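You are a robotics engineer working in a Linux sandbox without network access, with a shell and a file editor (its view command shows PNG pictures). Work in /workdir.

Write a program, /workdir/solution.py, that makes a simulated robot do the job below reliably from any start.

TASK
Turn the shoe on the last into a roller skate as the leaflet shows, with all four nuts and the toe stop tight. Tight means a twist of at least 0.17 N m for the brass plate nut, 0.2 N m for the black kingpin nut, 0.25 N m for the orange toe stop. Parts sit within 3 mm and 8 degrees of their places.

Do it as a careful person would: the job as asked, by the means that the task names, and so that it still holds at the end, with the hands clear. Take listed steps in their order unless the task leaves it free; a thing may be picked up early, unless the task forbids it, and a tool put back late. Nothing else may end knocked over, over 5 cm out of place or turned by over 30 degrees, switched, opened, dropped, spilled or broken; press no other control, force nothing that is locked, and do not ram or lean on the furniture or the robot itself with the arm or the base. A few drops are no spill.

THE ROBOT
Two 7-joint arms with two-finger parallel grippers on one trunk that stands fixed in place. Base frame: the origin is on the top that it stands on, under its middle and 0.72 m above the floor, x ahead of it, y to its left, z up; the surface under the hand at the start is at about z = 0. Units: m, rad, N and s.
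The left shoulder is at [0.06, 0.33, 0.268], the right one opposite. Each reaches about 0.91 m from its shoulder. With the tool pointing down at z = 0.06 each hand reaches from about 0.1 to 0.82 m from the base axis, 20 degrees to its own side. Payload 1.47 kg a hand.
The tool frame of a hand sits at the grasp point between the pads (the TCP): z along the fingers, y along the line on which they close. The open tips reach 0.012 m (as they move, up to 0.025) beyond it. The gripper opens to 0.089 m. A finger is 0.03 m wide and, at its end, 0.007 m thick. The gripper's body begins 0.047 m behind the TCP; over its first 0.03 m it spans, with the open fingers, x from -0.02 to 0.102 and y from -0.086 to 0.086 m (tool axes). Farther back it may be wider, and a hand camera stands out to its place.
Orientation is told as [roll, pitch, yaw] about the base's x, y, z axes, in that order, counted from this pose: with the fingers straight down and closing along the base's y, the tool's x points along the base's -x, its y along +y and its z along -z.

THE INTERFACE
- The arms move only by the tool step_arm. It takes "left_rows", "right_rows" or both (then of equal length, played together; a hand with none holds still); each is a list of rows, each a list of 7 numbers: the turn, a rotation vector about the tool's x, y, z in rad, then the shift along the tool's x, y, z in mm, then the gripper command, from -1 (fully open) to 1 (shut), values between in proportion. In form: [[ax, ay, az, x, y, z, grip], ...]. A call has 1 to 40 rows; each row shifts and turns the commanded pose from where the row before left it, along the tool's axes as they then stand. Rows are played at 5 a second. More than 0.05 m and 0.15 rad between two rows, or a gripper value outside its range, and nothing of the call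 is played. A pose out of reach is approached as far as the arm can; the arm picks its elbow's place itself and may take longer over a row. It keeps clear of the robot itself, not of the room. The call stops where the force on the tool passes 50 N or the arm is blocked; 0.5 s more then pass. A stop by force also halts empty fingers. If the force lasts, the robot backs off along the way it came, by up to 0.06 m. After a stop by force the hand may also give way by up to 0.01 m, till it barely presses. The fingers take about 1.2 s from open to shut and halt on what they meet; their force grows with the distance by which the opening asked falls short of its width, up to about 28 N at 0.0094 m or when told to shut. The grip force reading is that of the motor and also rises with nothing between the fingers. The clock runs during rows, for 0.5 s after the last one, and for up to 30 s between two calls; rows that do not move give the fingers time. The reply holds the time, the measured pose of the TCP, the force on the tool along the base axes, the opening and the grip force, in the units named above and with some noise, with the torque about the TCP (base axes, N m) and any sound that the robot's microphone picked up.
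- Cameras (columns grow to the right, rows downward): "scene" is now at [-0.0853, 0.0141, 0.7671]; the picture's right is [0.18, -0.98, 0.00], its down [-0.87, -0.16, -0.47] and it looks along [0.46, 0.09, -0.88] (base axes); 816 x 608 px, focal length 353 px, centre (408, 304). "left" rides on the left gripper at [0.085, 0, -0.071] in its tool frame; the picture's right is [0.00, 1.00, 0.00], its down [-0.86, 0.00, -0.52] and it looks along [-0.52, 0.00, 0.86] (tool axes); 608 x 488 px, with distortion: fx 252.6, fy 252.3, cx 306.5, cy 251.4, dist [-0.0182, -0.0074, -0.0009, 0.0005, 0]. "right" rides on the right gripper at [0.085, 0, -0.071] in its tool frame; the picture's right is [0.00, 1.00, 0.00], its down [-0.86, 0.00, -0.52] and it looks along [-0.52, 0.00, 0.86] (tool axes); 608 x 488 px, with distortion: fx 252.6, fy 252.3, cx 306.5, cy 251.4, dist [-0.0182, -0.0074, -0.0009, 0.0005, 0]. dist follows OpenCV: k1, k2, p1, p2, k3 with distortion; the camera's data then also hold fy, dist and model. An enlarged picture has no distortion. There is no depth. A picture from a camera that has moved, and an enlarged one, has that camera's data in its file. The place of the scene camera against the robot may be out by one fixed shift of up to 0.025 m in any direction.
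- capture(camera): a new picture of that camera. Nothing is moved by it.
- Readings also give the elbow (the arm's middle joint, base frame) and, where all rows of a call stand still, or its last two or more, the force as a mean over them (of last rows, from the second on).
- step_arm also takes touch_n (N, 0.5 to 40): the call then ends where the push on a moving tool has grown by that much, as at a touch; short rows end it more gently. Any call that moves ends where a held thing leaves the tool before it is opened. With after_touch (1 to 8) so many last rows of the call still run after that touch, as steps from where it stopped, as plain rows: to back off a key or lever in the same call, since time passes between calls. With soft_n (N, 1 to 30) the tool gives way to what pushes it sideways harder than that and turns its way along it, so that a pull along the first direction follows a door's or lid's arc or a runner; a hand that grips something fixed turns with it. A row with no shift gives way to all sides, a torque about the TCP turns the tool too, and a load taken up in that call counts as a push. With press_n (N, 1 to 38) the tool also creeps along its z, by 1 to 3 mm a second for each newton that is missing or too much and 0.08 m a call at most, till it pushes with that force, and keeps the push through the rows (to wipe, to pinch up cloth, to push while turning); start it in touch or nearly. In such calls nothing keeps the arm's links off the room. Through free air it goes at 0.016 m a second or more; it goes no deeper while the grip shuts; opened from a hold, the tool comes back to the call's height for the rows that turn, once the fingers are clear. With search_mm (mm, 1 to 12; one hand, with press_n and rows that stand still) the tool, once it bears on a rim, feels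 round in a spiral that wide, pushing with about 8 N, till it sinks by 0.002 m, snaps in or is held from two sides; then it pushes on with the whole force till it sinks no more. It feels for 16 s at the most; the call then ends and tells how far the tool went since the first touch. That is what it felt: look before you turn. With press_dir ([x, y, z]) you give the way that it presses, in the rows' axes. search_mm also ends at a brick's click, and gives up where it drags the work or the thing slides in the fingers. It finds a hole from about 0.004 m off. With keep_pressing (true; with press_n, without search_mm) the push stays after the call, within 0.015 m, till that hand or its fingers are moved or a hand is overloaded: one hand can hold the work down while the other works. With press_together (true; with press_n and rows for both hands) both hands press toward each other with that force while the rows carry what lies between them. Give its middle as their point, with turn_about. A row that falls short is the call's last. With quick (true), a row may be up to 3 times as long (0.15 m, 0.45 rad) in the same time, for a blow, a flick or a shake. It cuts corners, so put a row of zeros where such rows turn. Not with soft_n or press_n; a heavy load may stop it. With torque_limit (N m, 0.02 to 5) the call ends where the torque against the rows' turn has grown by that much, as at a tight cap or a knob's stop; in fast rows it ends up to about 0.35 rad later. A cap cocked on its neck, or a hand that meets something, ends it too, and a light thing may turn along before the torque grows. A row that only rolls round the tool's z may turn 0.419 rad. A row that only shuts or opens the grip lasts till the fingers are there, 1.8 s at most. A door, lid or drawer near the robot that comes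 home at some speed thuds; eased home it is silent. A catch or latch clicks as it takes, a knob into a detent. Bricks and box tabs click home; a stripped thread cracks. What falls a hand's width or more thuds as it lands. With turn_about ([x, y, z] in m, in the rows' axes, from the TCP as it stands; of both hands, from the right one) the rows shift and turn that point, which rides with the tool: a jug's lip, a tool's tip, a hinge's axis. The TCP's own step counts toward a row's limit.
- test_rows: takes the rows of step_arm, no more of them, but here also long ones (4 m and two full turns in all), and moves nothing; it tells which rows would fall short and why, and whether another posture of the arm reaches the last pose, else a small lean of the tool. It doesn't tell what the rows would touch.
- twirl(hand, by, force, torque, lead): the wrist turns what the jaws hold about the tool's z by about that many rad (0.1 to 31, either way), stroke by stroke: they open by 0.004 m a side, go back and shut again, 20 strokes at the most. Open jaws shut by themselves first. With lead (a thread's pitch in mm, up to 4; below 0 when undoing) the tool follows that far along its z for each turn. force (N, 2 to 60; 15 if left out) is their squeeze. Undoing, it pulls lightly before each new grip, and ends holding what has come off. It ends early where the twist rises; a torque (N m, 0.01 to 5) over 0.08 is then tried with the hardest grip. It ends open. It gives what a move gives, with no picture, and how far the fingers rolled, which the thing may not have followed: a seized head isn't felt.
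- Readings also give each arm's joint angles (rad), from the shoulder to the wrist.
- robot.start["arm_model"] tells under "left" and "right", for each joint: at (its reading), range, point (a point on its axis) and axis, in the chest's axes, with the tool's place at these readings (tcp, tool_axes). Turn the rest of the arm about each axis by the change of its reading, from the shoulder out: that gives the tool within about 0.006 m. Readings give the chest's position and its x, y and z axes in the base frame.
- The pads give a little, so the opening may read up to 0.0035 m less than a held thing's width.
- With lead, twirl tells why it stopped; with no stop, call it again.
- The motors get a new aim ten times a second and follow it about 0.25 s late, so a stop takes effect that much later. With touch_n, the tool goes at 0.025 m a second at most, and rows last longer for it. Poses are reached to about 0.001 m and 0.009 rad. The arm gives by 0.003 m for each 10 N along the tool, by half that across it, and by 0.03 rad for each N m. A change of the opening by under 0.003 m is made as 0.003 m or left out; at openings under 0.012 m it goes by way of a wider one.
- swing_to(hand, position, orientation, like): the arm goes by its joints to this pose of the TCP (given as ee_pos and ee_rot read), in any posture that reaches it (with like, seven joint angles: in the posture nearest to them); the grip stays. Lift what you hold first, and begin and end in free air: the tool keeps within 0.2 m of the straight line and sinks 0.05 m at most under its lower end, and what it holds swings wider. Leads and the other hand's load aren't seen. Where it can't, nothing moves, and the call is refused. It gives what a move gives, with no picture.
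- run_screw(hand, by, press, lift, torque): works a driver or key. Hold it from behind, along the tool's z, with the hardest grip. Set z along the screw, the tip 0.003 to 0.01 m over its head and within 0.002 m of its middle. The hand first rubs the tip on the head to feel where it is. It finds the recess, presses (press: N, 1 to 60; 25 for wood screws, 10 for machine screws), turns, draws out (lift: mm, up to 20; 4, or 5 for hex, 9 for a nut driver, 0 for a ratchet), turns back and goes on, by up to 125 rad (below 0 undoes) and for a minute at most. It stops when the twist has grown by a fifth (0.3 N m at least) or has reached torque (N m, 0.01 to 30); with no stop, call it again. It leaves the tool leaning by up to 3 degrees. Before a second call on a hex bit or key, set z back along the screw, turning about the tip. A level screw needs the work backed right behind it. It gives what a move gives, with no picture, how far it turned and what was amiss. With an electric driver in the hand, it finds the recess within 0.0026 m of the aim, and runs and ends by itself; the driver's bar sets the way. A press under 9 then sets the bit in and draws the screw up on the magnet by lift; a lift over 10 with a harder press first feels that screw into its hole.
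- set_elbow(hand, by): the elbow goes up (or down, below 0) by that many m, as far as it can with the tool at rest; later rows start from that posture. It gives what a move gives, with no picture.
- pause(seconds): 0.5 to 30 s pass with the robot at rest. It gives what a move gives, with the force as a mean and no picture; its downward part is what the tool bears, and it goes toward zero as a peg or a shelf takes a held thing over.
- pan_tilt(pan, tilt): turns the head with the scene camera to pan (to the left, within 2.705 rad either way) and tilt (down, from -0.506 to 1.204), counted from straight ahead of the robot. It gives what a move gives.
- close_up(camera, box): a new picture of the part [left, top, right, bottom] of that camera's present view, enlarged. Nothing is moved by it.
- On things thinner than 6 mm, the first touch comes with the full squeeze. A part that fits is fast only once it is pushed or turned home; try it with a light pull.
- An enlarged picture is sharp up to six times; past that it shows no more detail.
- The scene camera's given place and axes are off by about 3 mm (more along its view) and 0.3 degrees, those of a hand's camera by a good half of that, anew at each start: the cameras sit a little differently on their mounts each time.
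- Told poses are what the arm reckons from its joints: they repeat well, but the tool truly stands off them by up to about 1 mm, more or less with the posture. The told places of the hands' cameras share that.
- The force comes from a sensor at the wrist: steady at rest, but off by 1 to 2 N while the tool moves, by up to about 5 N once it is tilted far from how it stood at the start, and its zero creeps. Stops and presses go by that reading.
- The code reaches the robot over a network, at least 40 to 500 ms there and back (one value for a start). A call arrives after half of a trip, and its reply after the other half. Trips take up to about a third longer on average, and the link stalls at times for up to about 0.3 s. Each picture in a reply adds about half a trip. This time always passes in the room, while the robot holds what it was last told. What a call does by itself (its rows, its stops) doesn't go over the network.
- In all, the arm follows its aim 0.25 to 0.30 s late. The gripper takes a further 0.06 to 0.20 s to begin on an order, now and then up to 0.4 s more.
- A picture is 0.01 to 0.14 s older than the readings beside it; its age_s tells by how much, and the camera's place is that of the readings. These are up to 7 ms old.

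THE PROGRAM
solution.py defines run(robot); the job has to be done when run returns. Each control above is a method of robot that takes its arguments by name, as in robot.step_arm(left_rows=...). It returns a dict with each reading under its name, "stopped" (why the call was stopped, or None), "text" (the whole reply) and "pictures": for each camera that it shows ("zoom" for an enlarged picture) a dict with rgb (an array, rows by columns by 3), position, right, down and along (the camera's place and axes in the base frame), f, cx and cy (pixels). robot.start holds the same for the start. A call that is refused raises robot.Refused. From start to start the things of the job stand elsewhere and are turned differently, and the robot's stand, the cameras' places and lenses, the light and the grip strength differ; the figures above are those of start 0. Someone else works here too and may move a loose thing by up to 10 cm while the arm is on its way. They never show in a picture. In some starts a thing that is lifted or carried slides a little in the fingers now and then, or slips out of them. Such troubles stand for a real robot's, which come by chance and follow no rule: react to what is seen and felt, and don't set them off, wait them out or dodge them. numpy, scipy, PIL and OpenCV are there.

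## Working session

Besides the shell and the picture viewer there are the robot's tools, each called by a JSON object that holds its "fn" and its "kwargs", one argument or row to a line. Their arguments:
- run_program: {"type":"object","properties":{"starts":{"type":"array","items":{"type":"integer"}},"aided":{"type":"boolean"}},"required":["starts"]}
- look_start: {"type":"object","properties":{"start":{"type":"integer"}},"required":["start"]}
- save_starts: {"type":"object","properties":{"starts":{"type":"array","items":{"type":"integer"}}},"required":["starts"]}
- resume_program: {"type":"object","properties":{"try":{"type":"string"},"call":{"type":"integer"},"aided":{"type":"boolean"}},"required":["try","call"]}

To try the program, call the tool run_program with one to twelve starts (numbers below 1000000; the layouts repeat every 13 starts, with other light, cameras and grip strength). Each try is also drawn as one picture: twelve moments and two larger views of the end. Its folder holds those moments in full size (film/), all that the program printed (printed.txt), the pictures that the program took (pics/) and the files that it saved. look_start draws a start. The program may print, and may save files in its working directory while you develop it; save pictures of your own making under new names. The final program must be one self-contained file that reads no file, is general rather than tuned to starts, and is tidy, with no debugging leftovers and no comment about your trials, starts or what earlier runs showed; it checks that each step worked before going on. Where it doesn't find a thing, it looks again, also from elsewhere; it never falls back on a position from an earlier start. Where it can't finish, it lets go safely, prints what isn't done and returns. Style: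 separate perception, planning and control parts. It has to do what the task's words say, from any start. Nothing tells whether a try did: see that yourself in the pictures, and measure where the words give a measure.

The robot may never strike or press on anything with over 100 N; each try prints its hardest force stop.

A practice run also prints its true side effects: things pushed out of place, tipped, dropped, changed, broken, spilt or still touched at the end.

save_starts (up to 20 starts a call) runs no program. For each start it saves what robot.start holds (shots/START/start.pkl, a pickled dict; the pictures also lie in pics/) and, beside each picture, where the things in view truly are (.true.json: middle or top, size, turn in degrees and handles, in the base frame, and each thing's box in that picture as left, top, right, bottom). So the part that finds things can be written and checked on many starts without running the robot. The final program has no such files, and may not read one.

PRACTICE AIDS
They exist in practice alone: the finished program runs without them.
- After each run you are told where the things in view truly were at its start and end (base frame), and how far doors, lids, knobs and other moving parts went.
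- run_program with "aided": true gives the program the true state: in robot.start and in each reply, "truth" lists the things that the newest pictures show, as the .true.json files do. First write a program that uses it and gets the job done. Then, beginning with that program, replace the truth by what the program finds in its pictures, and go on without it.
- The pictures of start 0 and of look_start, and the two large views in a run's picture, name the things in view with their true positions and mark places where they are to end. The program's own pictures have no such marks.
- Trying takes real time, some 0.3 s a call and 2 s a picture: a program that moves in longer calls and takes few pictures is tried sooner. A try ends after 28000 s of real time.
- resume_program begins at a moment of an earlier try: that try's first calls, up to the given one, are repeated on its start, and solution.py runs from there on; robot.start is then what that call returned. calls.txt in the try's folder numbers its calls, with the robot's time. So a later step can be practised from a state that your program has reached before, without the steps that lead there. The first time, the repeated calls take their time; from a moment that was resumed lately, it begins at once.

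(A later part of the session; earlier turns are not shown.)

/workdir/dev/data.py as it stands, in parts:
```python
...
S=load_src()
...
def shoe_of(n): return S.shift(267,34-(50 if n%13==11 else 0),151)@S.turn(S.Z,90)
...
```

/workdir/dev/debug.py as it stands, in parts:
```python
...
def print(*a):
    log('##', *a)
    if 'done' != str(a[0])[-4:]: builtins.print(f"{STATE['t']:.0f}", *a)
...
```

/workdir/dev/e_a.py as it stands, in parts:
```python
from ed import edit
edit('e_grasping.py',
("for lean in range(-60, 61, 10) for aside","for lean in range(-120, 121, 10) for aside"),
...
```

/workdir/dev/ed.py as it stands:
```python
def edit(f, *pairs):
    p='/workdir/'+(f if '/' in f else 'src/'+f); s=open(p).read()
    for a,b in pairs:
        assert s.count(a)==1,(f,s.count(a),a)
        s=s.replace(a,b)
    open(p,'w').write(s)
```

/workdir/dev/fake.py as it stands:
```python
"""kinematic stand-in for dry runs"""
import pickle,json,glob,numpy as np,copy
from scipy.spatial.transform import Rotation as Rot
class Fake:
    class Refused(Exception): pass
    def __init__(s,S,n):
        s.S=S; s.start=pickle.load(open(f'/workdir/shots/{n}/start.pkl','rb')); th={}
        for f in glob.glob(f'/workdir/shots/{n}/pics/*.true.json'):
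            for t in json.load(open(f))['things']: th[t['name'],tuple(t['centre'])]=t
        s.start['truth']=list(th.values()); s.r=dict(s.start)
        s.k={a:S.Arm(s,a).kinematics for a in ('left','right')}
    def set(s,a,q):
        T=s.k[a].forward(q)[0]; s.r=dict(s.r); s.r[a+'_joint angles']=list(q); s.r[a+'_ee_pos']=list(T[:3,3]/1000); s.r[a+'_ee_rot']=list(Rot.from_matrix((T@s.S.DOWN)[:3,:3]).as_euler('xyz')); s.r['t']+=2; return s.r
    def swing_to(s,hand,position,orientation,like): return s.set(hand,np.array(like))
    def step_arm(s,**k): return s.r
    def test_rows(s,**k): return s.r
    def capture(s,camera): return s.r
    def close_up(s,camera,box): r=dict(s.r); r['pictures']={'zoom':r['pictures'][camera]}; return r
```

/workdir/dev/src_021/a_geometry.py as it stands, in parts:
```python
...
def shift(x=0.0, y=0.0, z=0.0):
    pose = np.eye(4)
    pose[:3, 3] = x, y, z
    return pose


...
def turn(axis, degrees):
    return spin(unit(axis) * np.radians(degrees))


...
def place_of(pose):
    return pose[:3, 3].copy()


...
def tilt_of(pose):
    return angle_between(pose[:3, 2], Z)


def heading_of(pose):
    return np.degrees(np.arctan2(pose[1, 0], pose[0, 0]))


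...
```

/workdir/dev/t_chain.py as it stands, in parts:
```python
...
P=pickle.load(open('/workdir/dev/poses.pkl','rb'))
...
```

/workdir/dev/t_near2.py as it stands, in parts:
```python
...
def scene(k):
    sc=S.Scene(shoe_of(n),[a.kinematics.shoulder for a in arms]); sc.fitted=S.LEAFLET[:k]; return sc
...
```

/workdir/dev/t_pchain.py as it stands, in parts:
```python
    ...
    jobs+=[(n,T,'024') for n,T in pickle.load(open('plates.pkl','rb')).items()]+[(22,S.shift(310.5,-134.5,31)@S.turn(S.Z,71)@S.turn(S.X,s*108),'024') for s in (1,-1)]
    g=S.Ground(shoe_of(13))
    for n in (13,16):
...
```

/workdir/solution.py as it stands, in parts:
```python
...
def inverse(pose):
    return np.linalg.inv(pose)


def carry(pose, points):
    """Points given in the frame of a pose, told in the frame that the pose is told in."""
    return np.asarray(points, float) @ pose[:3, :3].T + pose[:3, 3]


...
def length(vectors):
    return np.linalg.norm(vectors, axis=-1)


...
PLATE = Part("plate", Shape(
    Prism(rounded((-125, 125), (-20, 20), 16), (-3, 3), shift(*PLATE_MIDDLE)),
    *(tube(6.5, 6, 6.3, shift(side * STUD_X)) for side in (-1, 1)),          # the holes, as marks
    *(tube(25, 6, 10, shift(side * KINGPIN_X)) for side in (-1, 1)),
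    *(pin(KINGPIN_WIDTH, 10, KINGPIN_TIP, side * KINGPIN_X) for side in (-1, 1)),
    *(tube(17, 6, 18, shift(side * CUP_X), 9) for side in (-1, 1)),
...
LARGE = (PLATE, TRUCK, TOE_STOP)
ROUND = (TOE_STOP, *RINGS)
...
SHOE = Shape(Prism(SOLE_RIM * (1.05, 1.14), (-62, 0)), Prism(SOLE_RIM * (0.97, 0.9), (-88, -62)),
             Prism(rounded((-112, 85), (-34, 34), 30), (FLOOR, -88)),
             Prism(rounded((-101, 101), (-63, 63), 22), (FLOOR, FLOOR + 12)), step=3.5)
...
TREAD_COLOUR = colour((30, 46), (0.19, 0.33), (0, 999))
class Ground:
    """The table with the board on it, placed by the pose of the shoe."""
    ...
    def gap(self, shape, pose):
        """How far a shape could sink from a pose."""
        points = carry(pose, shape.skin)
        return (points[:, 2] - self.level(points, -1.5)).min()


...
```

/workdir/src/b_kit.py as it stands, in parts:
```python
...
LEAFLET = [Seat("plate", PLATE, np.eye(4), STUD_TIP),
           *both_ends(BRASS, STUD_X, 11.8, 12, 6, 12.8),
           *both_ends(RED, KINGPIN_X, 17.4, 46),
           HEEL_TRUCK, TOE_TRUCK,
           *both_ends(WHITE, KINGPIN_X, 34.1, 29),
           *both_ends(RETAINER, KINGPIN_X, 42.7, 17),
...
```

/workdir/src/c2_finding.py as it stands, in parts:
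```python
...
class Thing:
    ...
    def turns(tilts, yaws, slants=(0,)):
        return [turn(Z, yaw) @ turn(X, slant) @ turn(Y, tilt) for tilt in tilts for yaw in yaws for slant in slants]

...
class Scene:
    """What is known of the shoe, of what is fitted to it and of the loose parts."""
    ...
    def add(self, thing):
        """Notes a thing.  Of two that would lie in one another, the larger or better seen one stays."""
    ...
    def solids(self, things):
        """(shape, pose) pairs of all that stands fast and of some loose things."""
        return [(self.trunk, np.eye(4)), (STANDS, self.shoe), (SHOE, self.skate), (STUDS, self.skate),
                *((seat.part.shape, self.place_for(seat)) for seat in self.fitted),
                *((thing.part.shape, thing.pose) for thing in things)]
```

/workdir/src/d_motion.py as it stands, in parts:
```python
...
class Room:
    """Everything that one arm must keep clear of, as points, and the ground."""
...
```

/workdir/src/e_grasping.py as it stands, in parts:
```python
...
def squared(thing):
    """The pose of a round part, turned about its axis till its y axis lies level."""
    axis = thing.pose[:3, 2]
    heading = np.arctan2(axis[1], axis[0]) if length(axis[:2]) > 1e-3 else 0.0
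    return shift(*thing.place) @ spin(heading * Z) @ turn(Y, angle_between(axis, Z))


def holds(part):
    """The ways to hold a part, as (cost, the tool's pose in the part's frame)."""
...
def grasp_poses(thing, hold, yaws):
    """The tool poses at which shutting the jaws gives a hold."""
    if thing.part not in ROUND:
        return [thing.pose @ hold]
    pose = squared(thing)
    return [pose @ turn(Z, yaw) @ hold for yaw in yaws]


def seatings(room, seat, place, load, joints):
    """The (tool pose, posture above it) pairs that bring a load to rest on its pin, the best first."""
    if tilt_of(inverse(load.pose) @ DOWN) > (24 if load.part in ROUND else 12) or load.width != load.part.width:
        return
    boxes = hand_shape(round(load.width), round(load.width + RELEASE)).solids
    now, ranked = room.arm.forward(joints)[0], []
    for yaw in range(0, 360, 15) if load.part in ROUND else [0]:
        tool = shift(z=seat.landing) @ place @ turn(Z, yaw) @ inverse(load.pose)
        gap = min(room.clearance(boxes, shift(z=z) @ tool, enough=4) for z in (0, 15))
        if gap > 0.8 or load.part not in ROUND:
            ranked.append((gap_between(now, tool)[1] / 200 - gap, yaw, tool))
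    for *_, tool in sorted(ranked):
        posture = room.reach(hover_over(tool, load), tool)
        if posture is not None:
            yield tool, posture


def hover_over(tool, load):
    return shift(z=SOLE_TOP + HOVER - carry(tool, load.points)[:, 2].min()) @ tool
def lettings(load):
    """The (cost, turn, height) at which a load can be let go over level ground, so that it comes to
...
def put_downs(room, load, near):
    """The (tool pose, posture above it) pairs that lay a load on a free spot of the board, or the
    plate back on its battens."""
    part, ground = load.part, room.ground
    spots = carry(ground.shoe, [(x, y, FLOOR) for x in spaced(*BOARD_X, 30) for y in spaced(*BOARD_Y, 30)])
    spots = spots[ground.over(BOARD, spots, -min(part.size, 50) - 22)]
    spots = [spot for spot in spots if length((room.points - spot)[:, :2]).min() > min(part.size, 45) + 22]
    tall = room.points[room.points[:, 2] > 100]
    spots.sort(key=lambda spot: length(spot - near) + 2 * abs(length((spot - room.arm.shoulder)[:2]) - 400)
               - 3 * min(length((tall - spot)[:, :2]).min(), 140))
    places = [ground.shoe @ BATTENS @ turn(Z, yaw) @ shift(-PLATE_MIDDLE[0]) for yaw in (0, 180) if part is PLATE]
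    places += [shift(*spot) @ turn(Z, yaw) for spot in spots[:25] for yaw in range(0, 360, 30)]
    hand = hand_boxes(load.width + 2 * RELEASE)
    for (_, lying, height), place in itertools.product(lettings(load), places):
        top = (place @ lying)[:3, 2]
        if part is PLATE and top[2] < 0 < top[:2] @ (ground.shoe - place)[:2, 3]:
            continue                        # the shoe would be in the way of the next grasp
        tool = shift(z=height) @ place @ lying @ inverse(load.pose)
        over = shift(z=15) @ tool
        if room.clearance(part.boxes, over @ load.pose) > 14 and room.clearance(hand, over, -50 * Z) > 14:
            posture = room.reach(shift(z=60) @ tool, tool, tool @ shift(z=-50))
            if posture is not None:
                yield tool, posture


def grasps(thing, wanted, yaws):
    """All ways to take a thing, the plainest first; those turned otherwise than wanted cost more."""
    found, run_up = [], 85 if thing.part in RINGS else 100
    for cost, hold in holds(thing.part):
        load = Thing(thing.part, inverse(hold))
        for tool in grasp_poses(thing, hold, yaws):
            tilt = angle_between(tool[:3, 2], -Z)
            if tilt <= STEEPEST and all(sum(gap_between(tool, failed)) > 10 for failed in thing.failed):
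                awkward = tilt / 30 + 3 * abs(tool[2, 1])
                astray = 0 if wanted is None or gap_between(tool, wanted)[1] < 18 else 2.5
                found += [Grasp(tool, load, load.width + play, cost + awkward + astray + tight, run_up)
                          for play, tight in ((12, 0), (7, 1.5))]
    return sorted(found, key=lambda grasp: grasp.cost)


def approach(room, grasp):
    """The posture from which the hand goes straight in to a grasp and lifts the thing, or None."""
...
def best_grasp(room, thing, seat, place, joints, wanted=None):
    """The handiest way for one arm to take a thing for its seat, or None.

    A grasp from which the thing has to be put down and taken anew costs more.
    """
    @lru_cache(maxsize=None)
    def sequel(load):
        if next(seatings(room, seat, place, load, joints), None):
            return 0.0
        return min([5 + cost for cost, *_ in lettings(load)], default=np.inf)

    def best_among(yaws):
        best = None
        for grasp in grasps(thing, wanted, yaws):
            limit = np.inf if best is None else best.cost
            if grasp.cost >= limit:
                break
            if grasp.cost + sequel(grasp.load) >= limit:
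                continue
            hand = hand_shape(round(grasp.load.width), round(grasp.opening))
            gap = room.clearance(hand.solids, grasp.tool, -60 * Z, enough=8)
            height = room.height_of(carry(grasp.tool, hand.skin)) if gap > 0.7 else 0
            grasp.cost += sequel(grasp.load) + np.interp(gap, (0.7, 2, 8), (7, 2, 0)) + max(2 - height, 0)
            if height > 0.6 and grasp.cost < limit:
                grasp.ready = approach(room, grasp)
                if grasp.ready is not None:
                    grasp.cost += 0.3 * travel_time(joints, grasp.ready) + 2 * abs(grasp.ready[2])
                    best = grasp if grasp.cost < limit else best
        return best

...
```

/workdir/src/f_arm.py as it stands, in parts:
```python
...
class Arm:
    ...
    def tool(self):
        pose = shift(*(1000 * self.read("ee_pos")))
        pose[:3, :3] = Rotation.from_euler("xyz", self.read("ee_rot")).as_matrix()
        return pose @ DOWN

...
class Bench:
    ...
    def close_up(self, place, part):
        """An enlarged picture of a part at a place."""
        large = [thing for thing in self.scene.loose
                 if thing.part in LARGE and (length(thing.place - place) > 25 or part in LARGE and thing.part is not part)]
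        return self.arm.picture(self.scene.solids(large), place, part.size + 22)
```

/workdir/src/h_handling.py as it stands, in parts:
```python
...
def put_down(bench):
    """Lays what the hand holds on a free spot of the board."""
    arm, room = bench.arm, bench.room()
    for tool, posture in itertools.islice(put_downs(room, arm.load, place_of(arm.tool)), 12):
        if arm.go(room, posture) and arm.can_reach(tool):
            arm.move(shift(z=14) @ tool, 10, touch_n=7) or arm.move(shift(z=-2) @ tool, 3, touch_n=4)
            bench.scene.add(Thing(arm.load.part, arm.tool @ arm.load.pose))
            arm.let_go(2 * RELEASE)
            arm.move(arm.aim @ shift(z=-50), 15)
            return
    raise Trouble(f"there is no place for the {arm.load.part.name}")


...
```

```bash
cd /workdir/dev; export OMP_NUM_THREADS=1; grep -E "^\[3[45][0-9] " ../runs/025_start20/log.txt | grep -v "close_up\|identify 6" | tail -12 | cut -c1-170; cat > t_pd.py <<'EOF'
from t_chain import *
n=20; part,seat=S.PLATE,S.LEAFLET[0]
sc=S.Scene(shoe_of(n),[a.kinematics.shoulder for a in arms]); sc.loose=[S.Thing(getattr(S,k),T,q) for k,T,q in P[n] if k!='PLATE']
th=S.Thing(part,S.shift(416.6,21.5,41.6)@S.turn(S.Z,90)@S.turn(S.X,118))
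for a in arms:
    room=S.Room(a.kinematics,sc.ground,sc.solids(sc.loose)+[(arms[a is arms[0]].parked,np.eye(4))])
    for g in [g for g in S.grasps(th,None,[0]) if g.opening==g.load.width+12][:6]:
        if S.approach(room,g) is None: print(a.side,'unreachable',g.load.place); continue
        t=time.time(); p=next(S.put_downs(room,g.load,th.place),None); pose=p[0]@g.load.pose
        print(a.side,round(g.cost,1),g.load.place,[round(l[0],1) for l in S.lettings(g.load)],round(S.tilt_of(pose)),S.place_of(pose),round(S.heading_of(pose)),'%.1fs'%(time.time()-t))
EOF
python3 t_pd.py
```

```text
[347 542] best_grasp L plate c 14.4 at [434.6  35.5  68.7] tilt 28 lean 90 held [-14.   -3.   32.4] op 18 cpu 0.2
[348 548]   . swing r 0  [481.1  35.6 157. ] [28.  0. 90.] F [0.4 0.3 0.1] Tz 0.04 w 18.0 j7 2.13 
[349 548] identify 1 at [416.8  21.5  41.5] x2 -> plate [416.7  21.7  41.8] tilt 118 hd 90 q 0.63 ERR [-0.1 -0.8  1.5] true tilt 119 yaw 90.0 cpu 4.5
[349 548] best_grasp R plate c 13.9 at [434.4  35.8  69.1] tilt 28 lean 90 held [14.   3.  32.4] op 18 cpu 0.2
[351 554]   . step_ r 3  [455.3  35.8 109.2] [28.  0. 90.] F [0.4 0.3 0.3] Tz 0.04 w 18.0 j7 2.12 
[352 555]   . step_ r 4 tou7 [440.7  36.1  81.6] [28.  0. 90.] F [0.3 0.2 0.2] Tz 0.03 w 18.0 j7 2.11 
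[353 557]   . step_ r 5 tou4 [434.2  35.7  69. ] [28.  0. 90.] F [0.2 0.8 0.3] Tz 0.07 w 18.0 j7 2.09 
[354 558]   . step_ r 1  [434.2  35.7  68.9] [28.  0. 90.] F [0.3 1.  0.6] Tz 0.08 w 6.0 j7 2.09 
[355 560]   . step_ r 2 tou15 [434.1  35.6  83.8] [28.  0. 90.] F [ 0.7  0.5 -1.9] Tz 0.06 w 6.0 j7 2.1 
[356 561]   . step_ r 3  [434.6  35.9 129.1] [28.  0. 90.] F [0.2 0.6 0.2] Tz 0.06 w 0.0 j7 2.12 STOP 3 (right hand): the held thing left the tool; the commanded pose is 
[356 561] ## plate: the plate left the fingers
[357 561] Traceback (most recent call last):
left 2.8 [14.   3.  32.4] [np.float64(6.1), np.float64(11.5), np.float64(13.9), np.float64(16.0)] 42 [412.   67.   34.4] -90 0.1s
left 2.8 [-14.   -3.   32.4] [np.float64(6.1), np.float64(11.5), np.float64(13.9), np.float64(16.0)] 42 [412.   67.   34.4] -90 0.1s
left 2.9 [27.   3.  32.4] [np.float64(6.1), np.float64(11.5), np.float64(13.9), np.float64(16.0)] 42 [412.   67.   34.4] -90 0.1s
left 2.9 [-27.   -3.   32.4] [np.float64(6.1), np.float64(11.5), np.float64(13.9), np.float64(16.0)] 42 [412.   67.   34.4] -90 0.1s
left 3.5 [16.1  3.  28.4] [np.float64(6.2), np.float64(11.7), np.float64(14.0), np.float64(16.1)] 42 [412.   67.   34.4] -90 0.1s
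left 3.5 [10.9  3.  35.7] [np.float64(6.2), np.float64(11.7), np.float64(14.0), np.float64(16.1)] 42 [412.   67.   34.4] -90 0.1s
right 2.8 [14.   3.  32.4] [np.float64(6.1), np.float64(11.5), np.float64(13.9), np.float64(16.0)] 108 [412.   22.   41.9] 90 0.1s
right 2.8 [-14.   -3.   32.4] [np.float64(6.1), np.float64(11.5), np.float64(13.9), np.float64(16.0)] 108 [412.   22.   41.9] 90 0.1s
right 2.9 [27.   3.  32.4] [np.float64(6.1), np.float64(11.5), np.float64(13.9), np.float64(16.0)] 42 [412.   67.   34.4] -90 0.1s
right 2.9 [-27.   -3.   32.4] [np.float64(6.1), np.float64(11.5), np.float64(13.9), np.float64(16.0)] 42 [412.   67.   34.4] -90 0.1s
right 3.5 [16.1  3.  28.4] [np.float64(6.2), np.float64(11.7), np.float64(14.0), np.float64(16.1)] 108 [412.   22.   41.9] 90 0.1s
right unreachable [10.9  3.  35.7]
```

```bash
cd /workdir/dev; export OMP_NUM_THREADS=1; cat > e1.py <<'EOF'
from ed import edit
edit('e_grasping.py',
('''    """The (tool pose, posture above it) pairs that lay a load on a free spot of the board, or the
    plate back on its battens."""''','''    """The ways to lay a load on a free spot of the board, or the plate back on its battens, as
    (tool pose, posture above it, cost); the best first."""'''),
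('for (_, lying, height), place in','for (cost, lying, height), place in'),
('''            if posture is not None:
                yield tool, posture


def grasps(''','''            if posture is not None:
                yield tool, posture, cost


def grasps('''),
('''    @lru_cache(maxsize=None)
    def sequel(load):
        if next(seatings(room, seat, place, load, joints), None):
            return 0.0
        return min([5 + cost for cost, *_ in lettings(load)], default=np.inf)
''','''    @lru_cache(maxsize=None)
    def least_sequel(load):
        if next(seatings(room, seat, place, load, joints), None):
            return 0.0
        return 5 + next((cost for cost, *_ in lettings(load)), np.inf)

    @lru_cache(maxsize=None)
    def sequel(load):
        return least_sequel(load) and 5 + next((cost for *_, cost in put_downs(room, load, thing.place)), np.inf)
'''),
('''            if grasp.cost + sequel(grasp.load) >= limit:''','''            if grasp.cost + least_sequel(grasp.load) >= limit:'''),
('''            grasp.cost += sequel(grasp.load) + np.interp(gap, (0.7, 2, 8), (7, 2, 0)) + max(2 - height, 0)
            if height > 0.6 and grasp.cost < limit:
                grasp.ready = approach(room, grasp)
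                if grasp.ready is not None:
                    grasp.cost += 0.3 *''','''            grasp.cost += np.interp(gap, (0.7, 2, 8), (7, 2, 0)) + max(2 - height, 0)
            if height > 0.6 and grasp.cost + least_sequel(grasp.load) < limit:
                grasp.ready = approach(room, grasp)
                if grasp.ready is not None:
                    grasp.cost += sequel(grasp.load) + 0.3 *'''))
edit('h_handling.py',('for tool, posture in itertools.islice(put_downs(','for tool, posture, _ in itertools.islice(put_downs('))
EOF
python3 e1.py; ../dev/build.sh; awk 'length>120' ../solution.py; sed -i 's/    g=S.Ground(shoe_of(13))/    jobs+=[(20,S.shift(416.6,21.5,41.6)@S.turn(S.Z,90)@S.turn(S.X,118),"025"),(20,S.shift(366,26,32)@S.turn(S.Z,88)@S.turn(S.X,108),"025"),(20,S.shift(366,26,32)@S.turn(S.Z,88)@S.turn(S.X,-108),"025"),(20,S.shift(345,26,42)@S.turn(S.Z,90)@S.turn(S.X,180),"025")]\n    g=S.Ground(shoe_of(13))/' t_pchain.py; time python3 t_pchain.py | cut -c1-200; cat t_chain.py | tail -25
```

```text
2235 solution.py
    own, tread = (((low <= hsv) & (hsv <= high)).all(-1) for low, high in map(np.transpose, (part.colour, TREAD_COLOUR)))
        return [([shift(x + end / 4) @ way for x in (-45, 0, 45) for way in turns([0], (end - 4, end, end + 4), slants)],
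                for end in (0, 180) for flat, slants in ((True, [0]), (False, [0]), (False, [-17, 17]), (False, [-112, 112]))]
                 if thing.part in LARGE and (length(thing.place - place) > 25 or part in LARGE and thing.part is not part)]
15 93 [144] r c15.9 tilt65 w6 x14 let42@392,-264 > [0] r c1.3 tilt0 w40 x14 > direct 2s
18 024 [-107] r c14.9 tilt17 w6 x27 let-42@412,22 > [-0] l c0.5 tilt0 w40 x14 > direct 2s
19 024 [125] r c17.7 tilt44 w6 x33 let42@412,67 > [-0] l c0.5 tilt0 w40 x14 > direct 1s
21 024 [1] r c10.7 tilt14 w8 x58 let0@412,22 > [0] l c0.5 tilt0 w40 x14 > direct 2s
22 024 [108] l c14.6 tilt23 w6 x21 let42@412,67 > [0] l c0.5 tilt0 w40 x14 > direct 2s
22 024 NONE 1s
20 025 [118] l c14.4 tilt28 w6 x14 let42@412,67 > [0] l c0.5 tilt0 w40 x14 > direct 2s
20 025 [108] l c13.6 tilt18 w6 x14 let42@412,67 > [0] l c0.5 tilt0 w40 x14 > direct 2s
20 025 NONE 1s
20 025 NONE 0s
13 ((400, 40), 90, 0, 112) [112] l c13.9 tilt22 w6 x14 let42@412,67 > [0] l c0.5 tilt0 w40 x14 > direct 2s
13 ((400, 40), 90, 0, -112) [-112] l c26.0 tilt8 w8 x58 let-108@392,304 > [-112] l c13.7 tilt22 w6 x14 let-42@412,22 > [-0] l c0.5 tilt0 w40 x14 > direct 3s
13 ((400, 40), -80, 0, 180) [180] l c23.1 tilt0 w40 x14 let140@392,304 > [112] l c13.7 tilt22 w6 x14 let42@412,67 > [0] l c0.5 tilt0 w40 x14 > direct 3s
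13 ((380, 50), 180, 35, 0) [0] l c1.6 tilt35 w40 x14 > direct 0s
13 ((380, 50), 180, 35, 180) [180] l c24.2 tilt35 w40 x14 let140@392,304 > [112] l c13.7 tilt22 w6 x14 let42@412,67 > [0] l c0.5 tilt0 w40 x14 > direct 4s
13 ((380, 50), 170, 35, 90) [90] l c13.2 tilt35 w6 x14 let42@412,67 > [0] l c0.5 tilt0 w40 x14 > direct 3s
13 ((380, 0), 150, 30, -130) [-130] r c15.3 tilt48 w6 x14 let-42@412,22 > [-0] l c0.5 tilt0 w40 x14 > direct 1s
13 ((270, 250), -90, 38, 20) [20] l c12.7 tilt39 w8 x58 let-0@412,67 > [-0] l c0.5 tilt0 w40 x14 > direct 2s
13 ((270, 250), -90, 38, 160) [160] l c25.0 tilt42 w40 x14 let140@392,304 > [112] l c13.7 tilt22 w6 x14 let42@412,67 > [0] l c0.5 tilt0 w40 x14 > direct 3s
16 ((400, 40), 90, 0, 112) [112] l c13.9 tilt22 w6 x14 let42@412,67 > [0] l c0.5 tilt0 w40 x14 > direct 1s
16 ((400, 40), 90, 0, -112) [-112] l c26.0 tilt8 w8 x58 let-108@332,274 > [-112] l c13.7 tilt22 w6 x14 let-42@412,22 > [-0] l c0.5 tilt0 w40 x14 > direct 2s
16 ((400, 40), -80, 0, 180) [180] l c23.1 tilt0 w40 x14 let-140@272,274 > [-112] l c15.4 tilt37 w6 x25 let-42@412,22 > [-0] l c0.5 tilt0 w40 x14 > direct 2s
16 ((380, 50), 180, 35, 0) [0] l c1.6 tilt35 w40 x14 > direct 0s
16 ((380, 50), 180, 35, 180) [180] l c24.2 tilt35 w40 x14 let-140@272,274 > [-112] l c15.4 tilt37 w6 x25 let-42@412,22 > [-0] l c0.5 tilt0 w40 x14 > direct 4s
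16 ((380, 50), 170, 35, 90) [90] l c13.2 tilt35 w6 x14 let42@412,67 > [0] l c0.5 tilt0 w40 x14 > direct 3s
16 ((380, 0), 150, 30, -130) [-130] r c15.3 tilt48 w6 x14 let-42@412,22 > [-0] l c0.5 tilt0 w40 x14 > direct 1s
16 ((270, 250), -90, 38, 20) [20] l c12.7 tilt39 w8 x58 let-0@412,67 > [-0] l c0.5 tilt0 w40 x14 > direct 1s
16 ((270, 250), -90, 38, 160) [160] l c25.2 tilt42 w40 x14 let-140@272,274 > [-112] l c15.4 tilt37 w6 x25 let-42@412,22 > [-0] l c0.5 tilt0 w40 x14 > direct 3s
    sc=S.Scene(shoe_of(n),[a.kinematics.shoulder for a in arms]); sc.fitted=S.LEAFLET[:S.LEAFLET.index(seat)]
    sc.loose=[S.Thing(getattr(S,k),T,q) for k,T,q in P[n] if sc.wanted(getattr(S,k)) and getattr(S,k) is not part]
    pose=S.shift(z=-sc.ground.gap(part.shape,pose))@pose; out=[]; t0=time.time()
    for i in range(6):
        th=S.Thing(part,pose); best=None
        for a in sorted(arms,key=lambda a:abs(a.kinematics.shoulder[1]-th.place[1])):
            room=S.Room(a.kinematics,sc.ground,sc.solids(sc.loose)+[(arms[a is arms[0]].parked,np.eye(4))])
            q=a.parking; g=S.best_grasp(room,th,seat,sc.place_for(seat),q)
            if g is not None and (best is None or g.cost+2<best[0].cost): best=g,room,a
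            if g is not None and g.cost<7: break
        if best is None: out.append('NONE'); break
        g,room,a=best
        out.append(f"[{droop(pose) if part is S.TRUCK else S.tilt_of(pose):.0f}] {a.side[0]} c{g.cost:.1f} tilt{S.tilt_of(g.tool@S.DOWN):.0f} w{g.load.width:.0f}")
        if next(S.seatings(room,seat,sc.place_for(seat),g.load,a.parking),None): out.append('direct'); break
        p=next(S.put_downs(room,g.load,th.place),None)
        if p is None: out.append('STUCK'); break
        pose=p[0]@g.load.pose
        if part in S.ROUND:
            t=S.tilt_of(pose); pose=S.squared(S.Thing(part,pose))@S.turn(S.Y,(0 if t<50 else 180 if t>125 else 90)-t); out[-1]+=f' lean{S.tilt_of(S.inverse(g.load.pose)@S.DOWN):.0f} let{t:.0f}@{pose[0,3]:.0f},{pose[1,3]:.0f}'
        pose=S.shift(z=-sc.ground.gap(part.shape,pose))@pose
    return ' > '.join(out)+f' {time.time()-t0:.0f}s'
if __name__=='__main__':
  for at,yaw in (((390,-235),-150),((373,-40),-40),((380,130),20),((230,-200),80)):
    for d in (-40,-90,-130,-172,-200,-235):
        print(at,yaw,chain(S.TRUCK,S.TOE_TRUCK,S.shift(*at,40)@S.turn(S.Z,yaw)@S.turn(S.Y,d)),flush=True)
real	0m27.467s
user	0m50.594s
sys	0m0.079s
```

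```bash
cd /workdir/dev; export OMP_NUM_THREADS=1; cat > e1.py <<'EOF'
from ed import edit
edit('e_grasping.py',
('''    """The tool poses at which shutting the jaws gives a hold."""
    if thing.part not in ROUND:
        return [thing.pose @ hold]
    pose = squared(thing)
    return [pose @ turn(Z, yaw) @ hold for yaw in yaws]
''','''    """The (cost, tool pose) pairs at which shutting the jaws gives a hold.

    Jaws that shut on the plate's faces roll it over till it suits them.
    """
    if thing.part in ROUND:
        pose = squared(thing)
        return [(0.0, pose @ turn(Z, yaw) @ hold) for yaw in yaws]
    rolls = (0, -14, 14, -28, 28) if thing.part is PLATE and abs(hold[2, 1]) > 0.9 else (0,)
    edge = shift(0, 14 * np.sign(hold[1, 3]), 3)
    return [(abs(roll) / 5, thing.pose @ edge @ turn(X, roll) @ inverse(edge) @ hold) for roll in rolls]
'''),
('''        for tool in grasp_poses(thing, hold, yaws):
''','''        for skew, tool in grasp_poses(thing, hold, yaws):
'''),
('awkward = tilt / 30 + 3 * abs(tool[2, 1])','awkward = skew + tilt / 30 + 3 * abs(tool[2, 1])'))
edit('c2_finding.py',
('''    own, tread = (((low <= hsv) & (hsv <= high)).all(-1) for low, high in map(np.transpose, (part.colour, TREAD_COLOUR)))
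''','''    ranges = map(np.transpose, (part.colour, TREAD_COLOUR))
    own, tread = (((low <= hsv) & (hsv <= high)).all(-1) for low, high in ranges)
'''),
('''        return [([shift(x + end / 4) @ way for x in (-45, 0, 45) for way in turns([0], (end - 4, end, end + 4), slants)],
                 flat, len(slants), 1.0 if flat else 0.9)
                for end in (0, 180) for flat, slants in ((True, [0]), (False, [0]), (False, [-17, 17]), (False, [-112, 112]))]
''','''        rests = (True, [0]), (False, [0]), (False, [-17, 17]), (False, [-112, 112])
        return [([shift(x + end / 4) @ way for x in (-45, 0, 45) for way in turns([0], np.add(end, (-4, 0, 4)), slants)],
                 flat, len(slants), 1.0 if flat else 0.9) for end in (0, 180) for flat, slants in rests]
'''.replace("np.add(end, (-4, 0, 4))","end + swerves").replace("        rests =","        swerves = np.array([-4, 0, 4])\n        rests =")))
edit('f_arm.py',
('''        large = [thing for thing in self.scene.loose
                 if thing.part in LARGE and (length(thing.place - place) > 25 or part in LARGE and thing.part is not part)]
''','''        others = [thing for thing in self.scene.loose
                  if length(thing.place - place) > 25 or (part in LARGE and thing.part is not part)]
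        large = [thing for thing in others if thing.part in LARGE]
'''))
EOF
python3 e1.py; ../dev/build.sh; awk 'length>120' ../solution.py; cat > t_pc2.py <<'EOF'
from t_pchain import *
g=S.Ground(shoe_of(13)); jobs=[(22,S.shift(310.5,-134.5,31)@S.turn(S.Z,71)@S.turn(S.X,-108),"024")]
for x in (335,350,366,380):
  for r in (-108,-150,180,150,108,70,-70,-30):
    T=S.shift(x,26,100)@S.turn(S.Z,89)@S.turn(S.X,r); T=S.shift(z=-g.gap(S.PLATE.shape,S.shift(z=-50)@T)-50)@T
    if not S.SHOE.holds(S.carry(S.inverse(g.shoe)@S.shift(z=1)@T,S.PLATE.shape.skin)).any(): jobs.append((20,T,(x,r,round(T[2,3]))))
with mp.Pool(2) as p:
    for r in p.imap(one,jobs): print(r,flush=True)
EOF
time python3 t_pc2.py | cut -c1-190
```

```text
2243 solution.py
22 024 [-108] r c18.5 tilt16 w6 x-20 let-42@412,22 > [-0] l c0.5 tilt0 w40 x14 > direct 1s
20 (335, -150, 74) NONE 1s
20 (335, 180, 68) [180] l c22.5 tilt62 w6 x14 let42@412,67 > [0] l c0.5 tilt0 w40 x14 > direct 3s
20 (335, 150, 62) [150] l c16.7 tilt60 w6 x14 let42@412,67 > [0] l c0.5 tilt0 w40 x14 > direct 3s
20 (335, 70, 30) [70] l c11.9 tilt50 w8 x58 let-0@412,67 > [-0] l c0.5 tilt0 w40 x14 > direct 2s
20 (350, -150, 73) NONE 1s
20 (350, 180, 68) [180] l c22.6 tilt62 w6 x27 let42@412,67 > [0] l c0.5 tilt0 w40 x14 > direct 3s
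20 (350, 150, 62) [150] l c16.8 tilt60 w6 x14 let42@412,67 > [0] l c0.5 tilt0 w40 x14 > direct 3s
20 (350, 108, 32) [108] l c15.2 tilt18 w6 x14 let42@412,67 > [0] l c0.5 tilt0 w40 x14 > direct 3s
20 (350, 70, 30) [70] l c11.9 tilt50 w8 x58 let-0@412,67 > [-0] l c0.5 tilt0 w40 x14 > direct 2s
20 (366, -108, 44) [-108] l c28.9 tilt10 w6 x-14 let-42@412,22 > [-0] l c0.5 tilt0 w40 x14 > direct 1s
20 (366, -150, 62) [-150] l c25.6 tilt30 w40 x14 let140@392,364 > [112] l c13.6 tilt22 w6 x14 let42@412,67 > [0] l c0.5 tilt0 w40 x14 > direct 4s
20 (366, 180, 68) [180] l c23.0 tilt63 w6 x20 let42@412,67 > [-0] l c0.5 tilt0 w40 x14 > direct 3s
20 (366, 150, 62) [150] l c17.3 tilt61 w6 x20 let42@412,67 > [-0] l c0.5 tilt0 w40 x14 > direct 3s
20 (366, 108, 32) [108] l c13.6 tilt18 w6 x14 let42@412,67 > [0] l c0.5 tilt0 w40 x14 > direct 2s
20 (366, 70, 30) [70] l c11.9 tilt50 w8 x58 let-0@412,67 > [-0] l c0.5 tilt0 w40 x14 > direct 2s
20 (366, -70, 30) [-70] l c13.8 tilt20 w6 x14 let-42@412,22 > [-0] l c0.5 tilt0 w40 x14 > direct 2s
20 (366, -30, 21) [-30] l c17.8 tilt30 w8 x58 let0@412,22 > [0] l c0.5 tilt0 w40 x14 > direct 3s
20 (380, -150, 62) [-150] l c25.5 tilt30 w40 x14 let140@392,364 > [112] l c13.6 tilt22 w6 x14 let42@412,67 > [0] l c0.5 tilt0 w40 x14 > direct 4s
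20 (380, 180, 68) [180] l c23.1 tilt63 w6 x20 let42@412,67 > [-0] l c0.5 tilt0 w40 x14 > direct 3s
20 (380, 150, 62) [150] l c17.3 tilt61 w6 x20 let42@412,67 > [-0] l c0.5 tilt0 w40 x14 > direct 4s
20 (380, 108, 32) [108] l c13.6 tilt18 w6 x14 let42@412,67 > [0] l c0.5 tilt0 w40 x14 > direct 2s
20 (380, 70, 40) [70] l c12.0 tilt50 w8 x58 let-0@412,67 > [-0] l c0.5 tilt0 w40 x14 > direct 2s
20 (380, -70, 30) [-70] l c13.8 tilt20 w6 x14 let-42@412,22 > [-0] l c0.5 tilt0 w40 x14 > direct 2s
20 (380, -30, 21) [-30] l c16.4 tilt10 w8 x58 let-0@412,22 > [-0] l c0.5 tilt0 w40 x14 > direct 2s
real	0m28.923s
user	0m55.553s
sys	0m0.114s
```

```bash
cd /workdir; cp -r src dev/src_026; cat dev/build.sh; dev/build.sh; wc -l solution.py; python3 -m pyflakes solution.py; ls; ls runs | tail -30
```

```text
#!/bin/bash
# build.sh [extra files...]: solution.py = src/* (+ dev extras)
cd /workdir; cat src/*.py "$@" > solution.py; python3 -m pyflakes solution.py 2>/dev/null; python3 -c "import ast;ast.parse(open('solution.py').read())"; wc -l solution.py
2243 solution.py
2243 solution.py
dev
pics
runs
shots
solution.py
src
start0
021_start97
021_start98
021_start99
022_start10
022_start3
023_start93
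024_start13
024_start14
024_start15
024_start16
024_start17
024_start18
024_start19
024_start20
024_start21
024_start22
024_start24
024_start25
025_start13
025_start14
025_start15
025_start16
025_start17
025_start18
025_start19
025_start20
025_start21
025_start22
025_start24
025_start25
python3.13: No module named pyflakes
```

```bash
cd /workdir/dev; (OMP_NUM_THREADS=1 timeout 400 python3 t_plan.py 13 14 > /tmp/p1.txt 2>&1 &) ; OMP_NUM_THREADS=1 timeout 400 python3 t_plan.py 15 24 > /tmp/p2.txt 2>&1; sleep 20; tail -40 /tmp/p1.txt | cut -c1-160; tail -40 /tmp/p2.txt | cut -c1-160
```

```text
LAYOUT 0 15
  brass nut at t [176.1 221.   17.8] 6 l c4.5 tilt11 lean8 at[ 3.   0.  21.2] op33 ru85 sw-0.9 gap7.6 direct sg6.6 17.0s
  white cushion  [360.3 132.9  17. ] 0 l c4.0 tilt15 lean15 at[ 3.   0.  23.7] op34 ru85 sw0.0 gap6.8 direct sg2.8 4.2s
  black nut at t [280.2 228.8  17.3] 0 l c4.9 tilt15 lean15 at[ 3.   0.  23.3] op37 ru85 sw0.0 gap3.8 direct sg9.1 6.1s
LAYOUT 1 15
  red cushion at [477.2 359.4  11.4] 32 l c1.4 tilt32 lean0 at[ 3.   0.  21.6] op36 ru85 sw0.0 gap30.0 direct sg4.4 0.7s
  truck at the t [ 205.8 -199.7   37.9] 24 r c7.7 tilt1 lean25 at[ 0.  47.  35.9] op41 ru100 sw0.0 gap18.1 put | l c7.8 tilt1 lean25 at[ 0.  47.  35.9] op41 ru1
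  white cushion  [474.7  14.   11.8] 44 l c2.5 tilt36 lean8 at[ 3.   0.  21.7] op34 ru85 sw0.0 gap30.0 direct sg1.6 1.1s
  white cushion  [181.9 292.4  17. ] 0 l c4.9 tilt20 lean20 at[10.   0.  21.7] op34 ru85 sw0.0 gap12.1 direct sg1.4 13.0s
  black nut at t [474.6 238.   12.8] 41 l c1.8 tilt41 lean0 at[ 3.   0.  21.3] op37 ru85 sw0.0 gap30.0 direct sg6.4 0.7s
LAYOUT 2 15
  brass nut at t [363.1 484.2  10.4] 89 l c14.1 tilt59 lean30 at[-10.    0.   21.2] op33 ru85 sw0.0 gap30.0 put | right none 26.1s
LAYOUT 11 15
  red cushion at [196.5 308.4  17. ] 0 l c4.8 tilt20 lean20 at[10.   0.  21.6] op36 ru85 sw0.0 gap23.4 direct sg3.2 22.4s
  truck at the t [ 217.1 -193.    38. ] 24 r c8.3 tilt11 lean35 at[-0.  47.  35.9] op41 ru100 sw0.0 gap14.4 put | l c8.5 tilt11 lean35 at[-0.  47.  35.9] op41 r
  white cushion  [274.7 438.2  10.8] 90 l c14.2 tilt60 lean30 at[-10.    0.   21.7] op34 ru85 sw0.0 gap29.2 put | r c36.6 tilt47 lean135 at[-10.    0.   23.7] o
```

```bash
cd /workdir/dev; cat t_plan.py; cat /tmp/p1.txt | cut -c1-200; pgrep -fa t_plan
```

```text
from data import *
from fake import Fake
np.set_printoptions(precision=1,suppress=True,linewidth=190)
F='/workdir/dev/poses.pkl'
if not os.path.exists(F):
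    P={}
    for n in STARTS:
        g=S.Ground(shoe_of(n)); P[n]=[]
        for t,w,zs in groups(n):
            part=getattr(S,NAMES[t['name']]); c=np.array(t['centre'])*1000
            rough=S.shift(*c)@S.turn(S.Z,0 if part in S.ROUND else t['yaw'])
            th=S.locate(part,rough,[pic(e) for e in zs],g)
            P[n].append((NAMES[t['name']],th.pose,th.quality))
    pickle.dump(P,open(F,'wb'))
P=pickle.load(open(F,'rb'))
only=[int(a) for a in sys.argv[1:]] or STARTS
for n in only:
    r=Fake(S,n%13); arms=[S.Arm(r,s) for s in ('left','right')]
    sc=S.Scene(shoe_of(n),[a.kinematics.shoulder for a in arms]); sc.loose=[S.Thing(getattr(S,k),T,q) for k,T,q in P[n]]
    print('LAYOUT',n%13,len(sc.loose))
    for seat in S.LEAFLET:
        if not sc.lying(seat.part): sc.fitted.append(seat); continue
        th=sc.lying(seat.part)[0]; out=[]; t0=time.time()
        for a in sorted(arms,key=lambda a:abs(a.kinematics.shoulder[1]-th.place[1])):
            room=S.Room(a.kinematics,sc.ground,sc.solids([x for x in sc.loose if x is not th])+[(arms[a is arms[0]].parked,np.eye(4))])
            q=a.kinematics.raised(a.kinematics.posture(S.shift(*th.place[:2],320)@S.DOWN) if 0 else S.parking(a.kinematics),320)
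            g=S.best_grasp(room,th,seat,sc.place_for(seat),q)
            if g is None: out.append(a.side+' none'); continue
            s=next(S.seatings(room,seat,sc.place_for(seat),g.load,q),None)
            d='direct' if s else 'put' if next(S.put_downs(room,g.load,th.place),None) else 'STUCK'
            hand=S.hand_shape(round(g.load.width),round(g.opening))
            out.append(f"{a.side[0]} c{g.cost:.1f} tilt{S.tilt_of(g.tool@S.DOWN):.0f} lean{S.tilt_of(S.inverse(g.load.pose)@S.DOWN):.0f} at{g.load.place} op{g.opening:.0f} ru{g.run_up} sw{g.ready[2]:.1f} gap{room.clearance(hand.solids,g.tool):.1f} {d}"+(f" sg{room.clearance(S.hand_shape(round(th.part.width),round(th.part.width+6)).solids,s[0]):.1f}" if s else ''))
            if g.cost<5: break
        if len(out)>1 or S.tilt_of(th.pose)>1 and th.part is not S.TRUCK or g.cost>4: print(' ',seat.name[:14],th.place,f'{S.tilt_of(th.pose):.0f}',' | '.join(out),f'{time.time()-t0:.1f}s')
        sc.loose.remove(th); sc.fitted.append(seat)
LAYOUT 0 15
  brass nut at t [176.1 221.   17.8] 6 l c4.5 tilt11 lean8 at[ 3.   0.  21.2] op33 ru85 sw-0.9 gap7.6 direct sg6.6 17.0s
  white cushion  [360.3 132.9  17. ] 0 l c4.0 tilt15 lean15 at[ 3.   0.  23.7] op34 ru85 sw0.0 gap6.8 direct sg2.8 4.2s
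  black nut at t [280.2 228.8  17.3] 0 l c4.9 tilt15 lean15 at[ 3.   0.  23.3] op37 ru85 sw0.0 gap3.8 direct sg9.1 6.1s
LAYOUT 1 15
  red cushion at [477.2 359.4  11.4] 32 l c1.4 tilt32 lean0 at[ 3.   0.  21.6] op36 ru85 sw0.0 gap30.0 direct sg4.4 0.7s
  truck at the t [ 205.8 -199.7   37.9] 24 r c7.7 tilt1 lean25 at[ 0.  47.  35.9] op41 ru100 sw0.0 gap18.1 put | l c7.8 tilt1 lean25 at[ 0.  47.  35.9] op41 ru100 sw0.0 gap18.1 put 1.1s
  white cushion  [474.7  14.   11.8] 44 l c2.5 tilt36 lean8 at[ 3.   0.  21.7] op34 ru85 sw0.0 gap30.0 direct sg1.6 1.1s
  white cushion  [181.9 292.4  17. ] 0 l c4.9 tilt20 lean20 at[10.   0.  21.7] op34 ru85 sw0.0 gap12.1 direct sg1.4 13.0s
  black nut at t [474.6 238.   12.8] 41 l c1.8 tilt41 lean0 at[ 3.   0.  21.3] op37 ru85 sw0.0 gap30.0 direct sg6.4 0.7s
```

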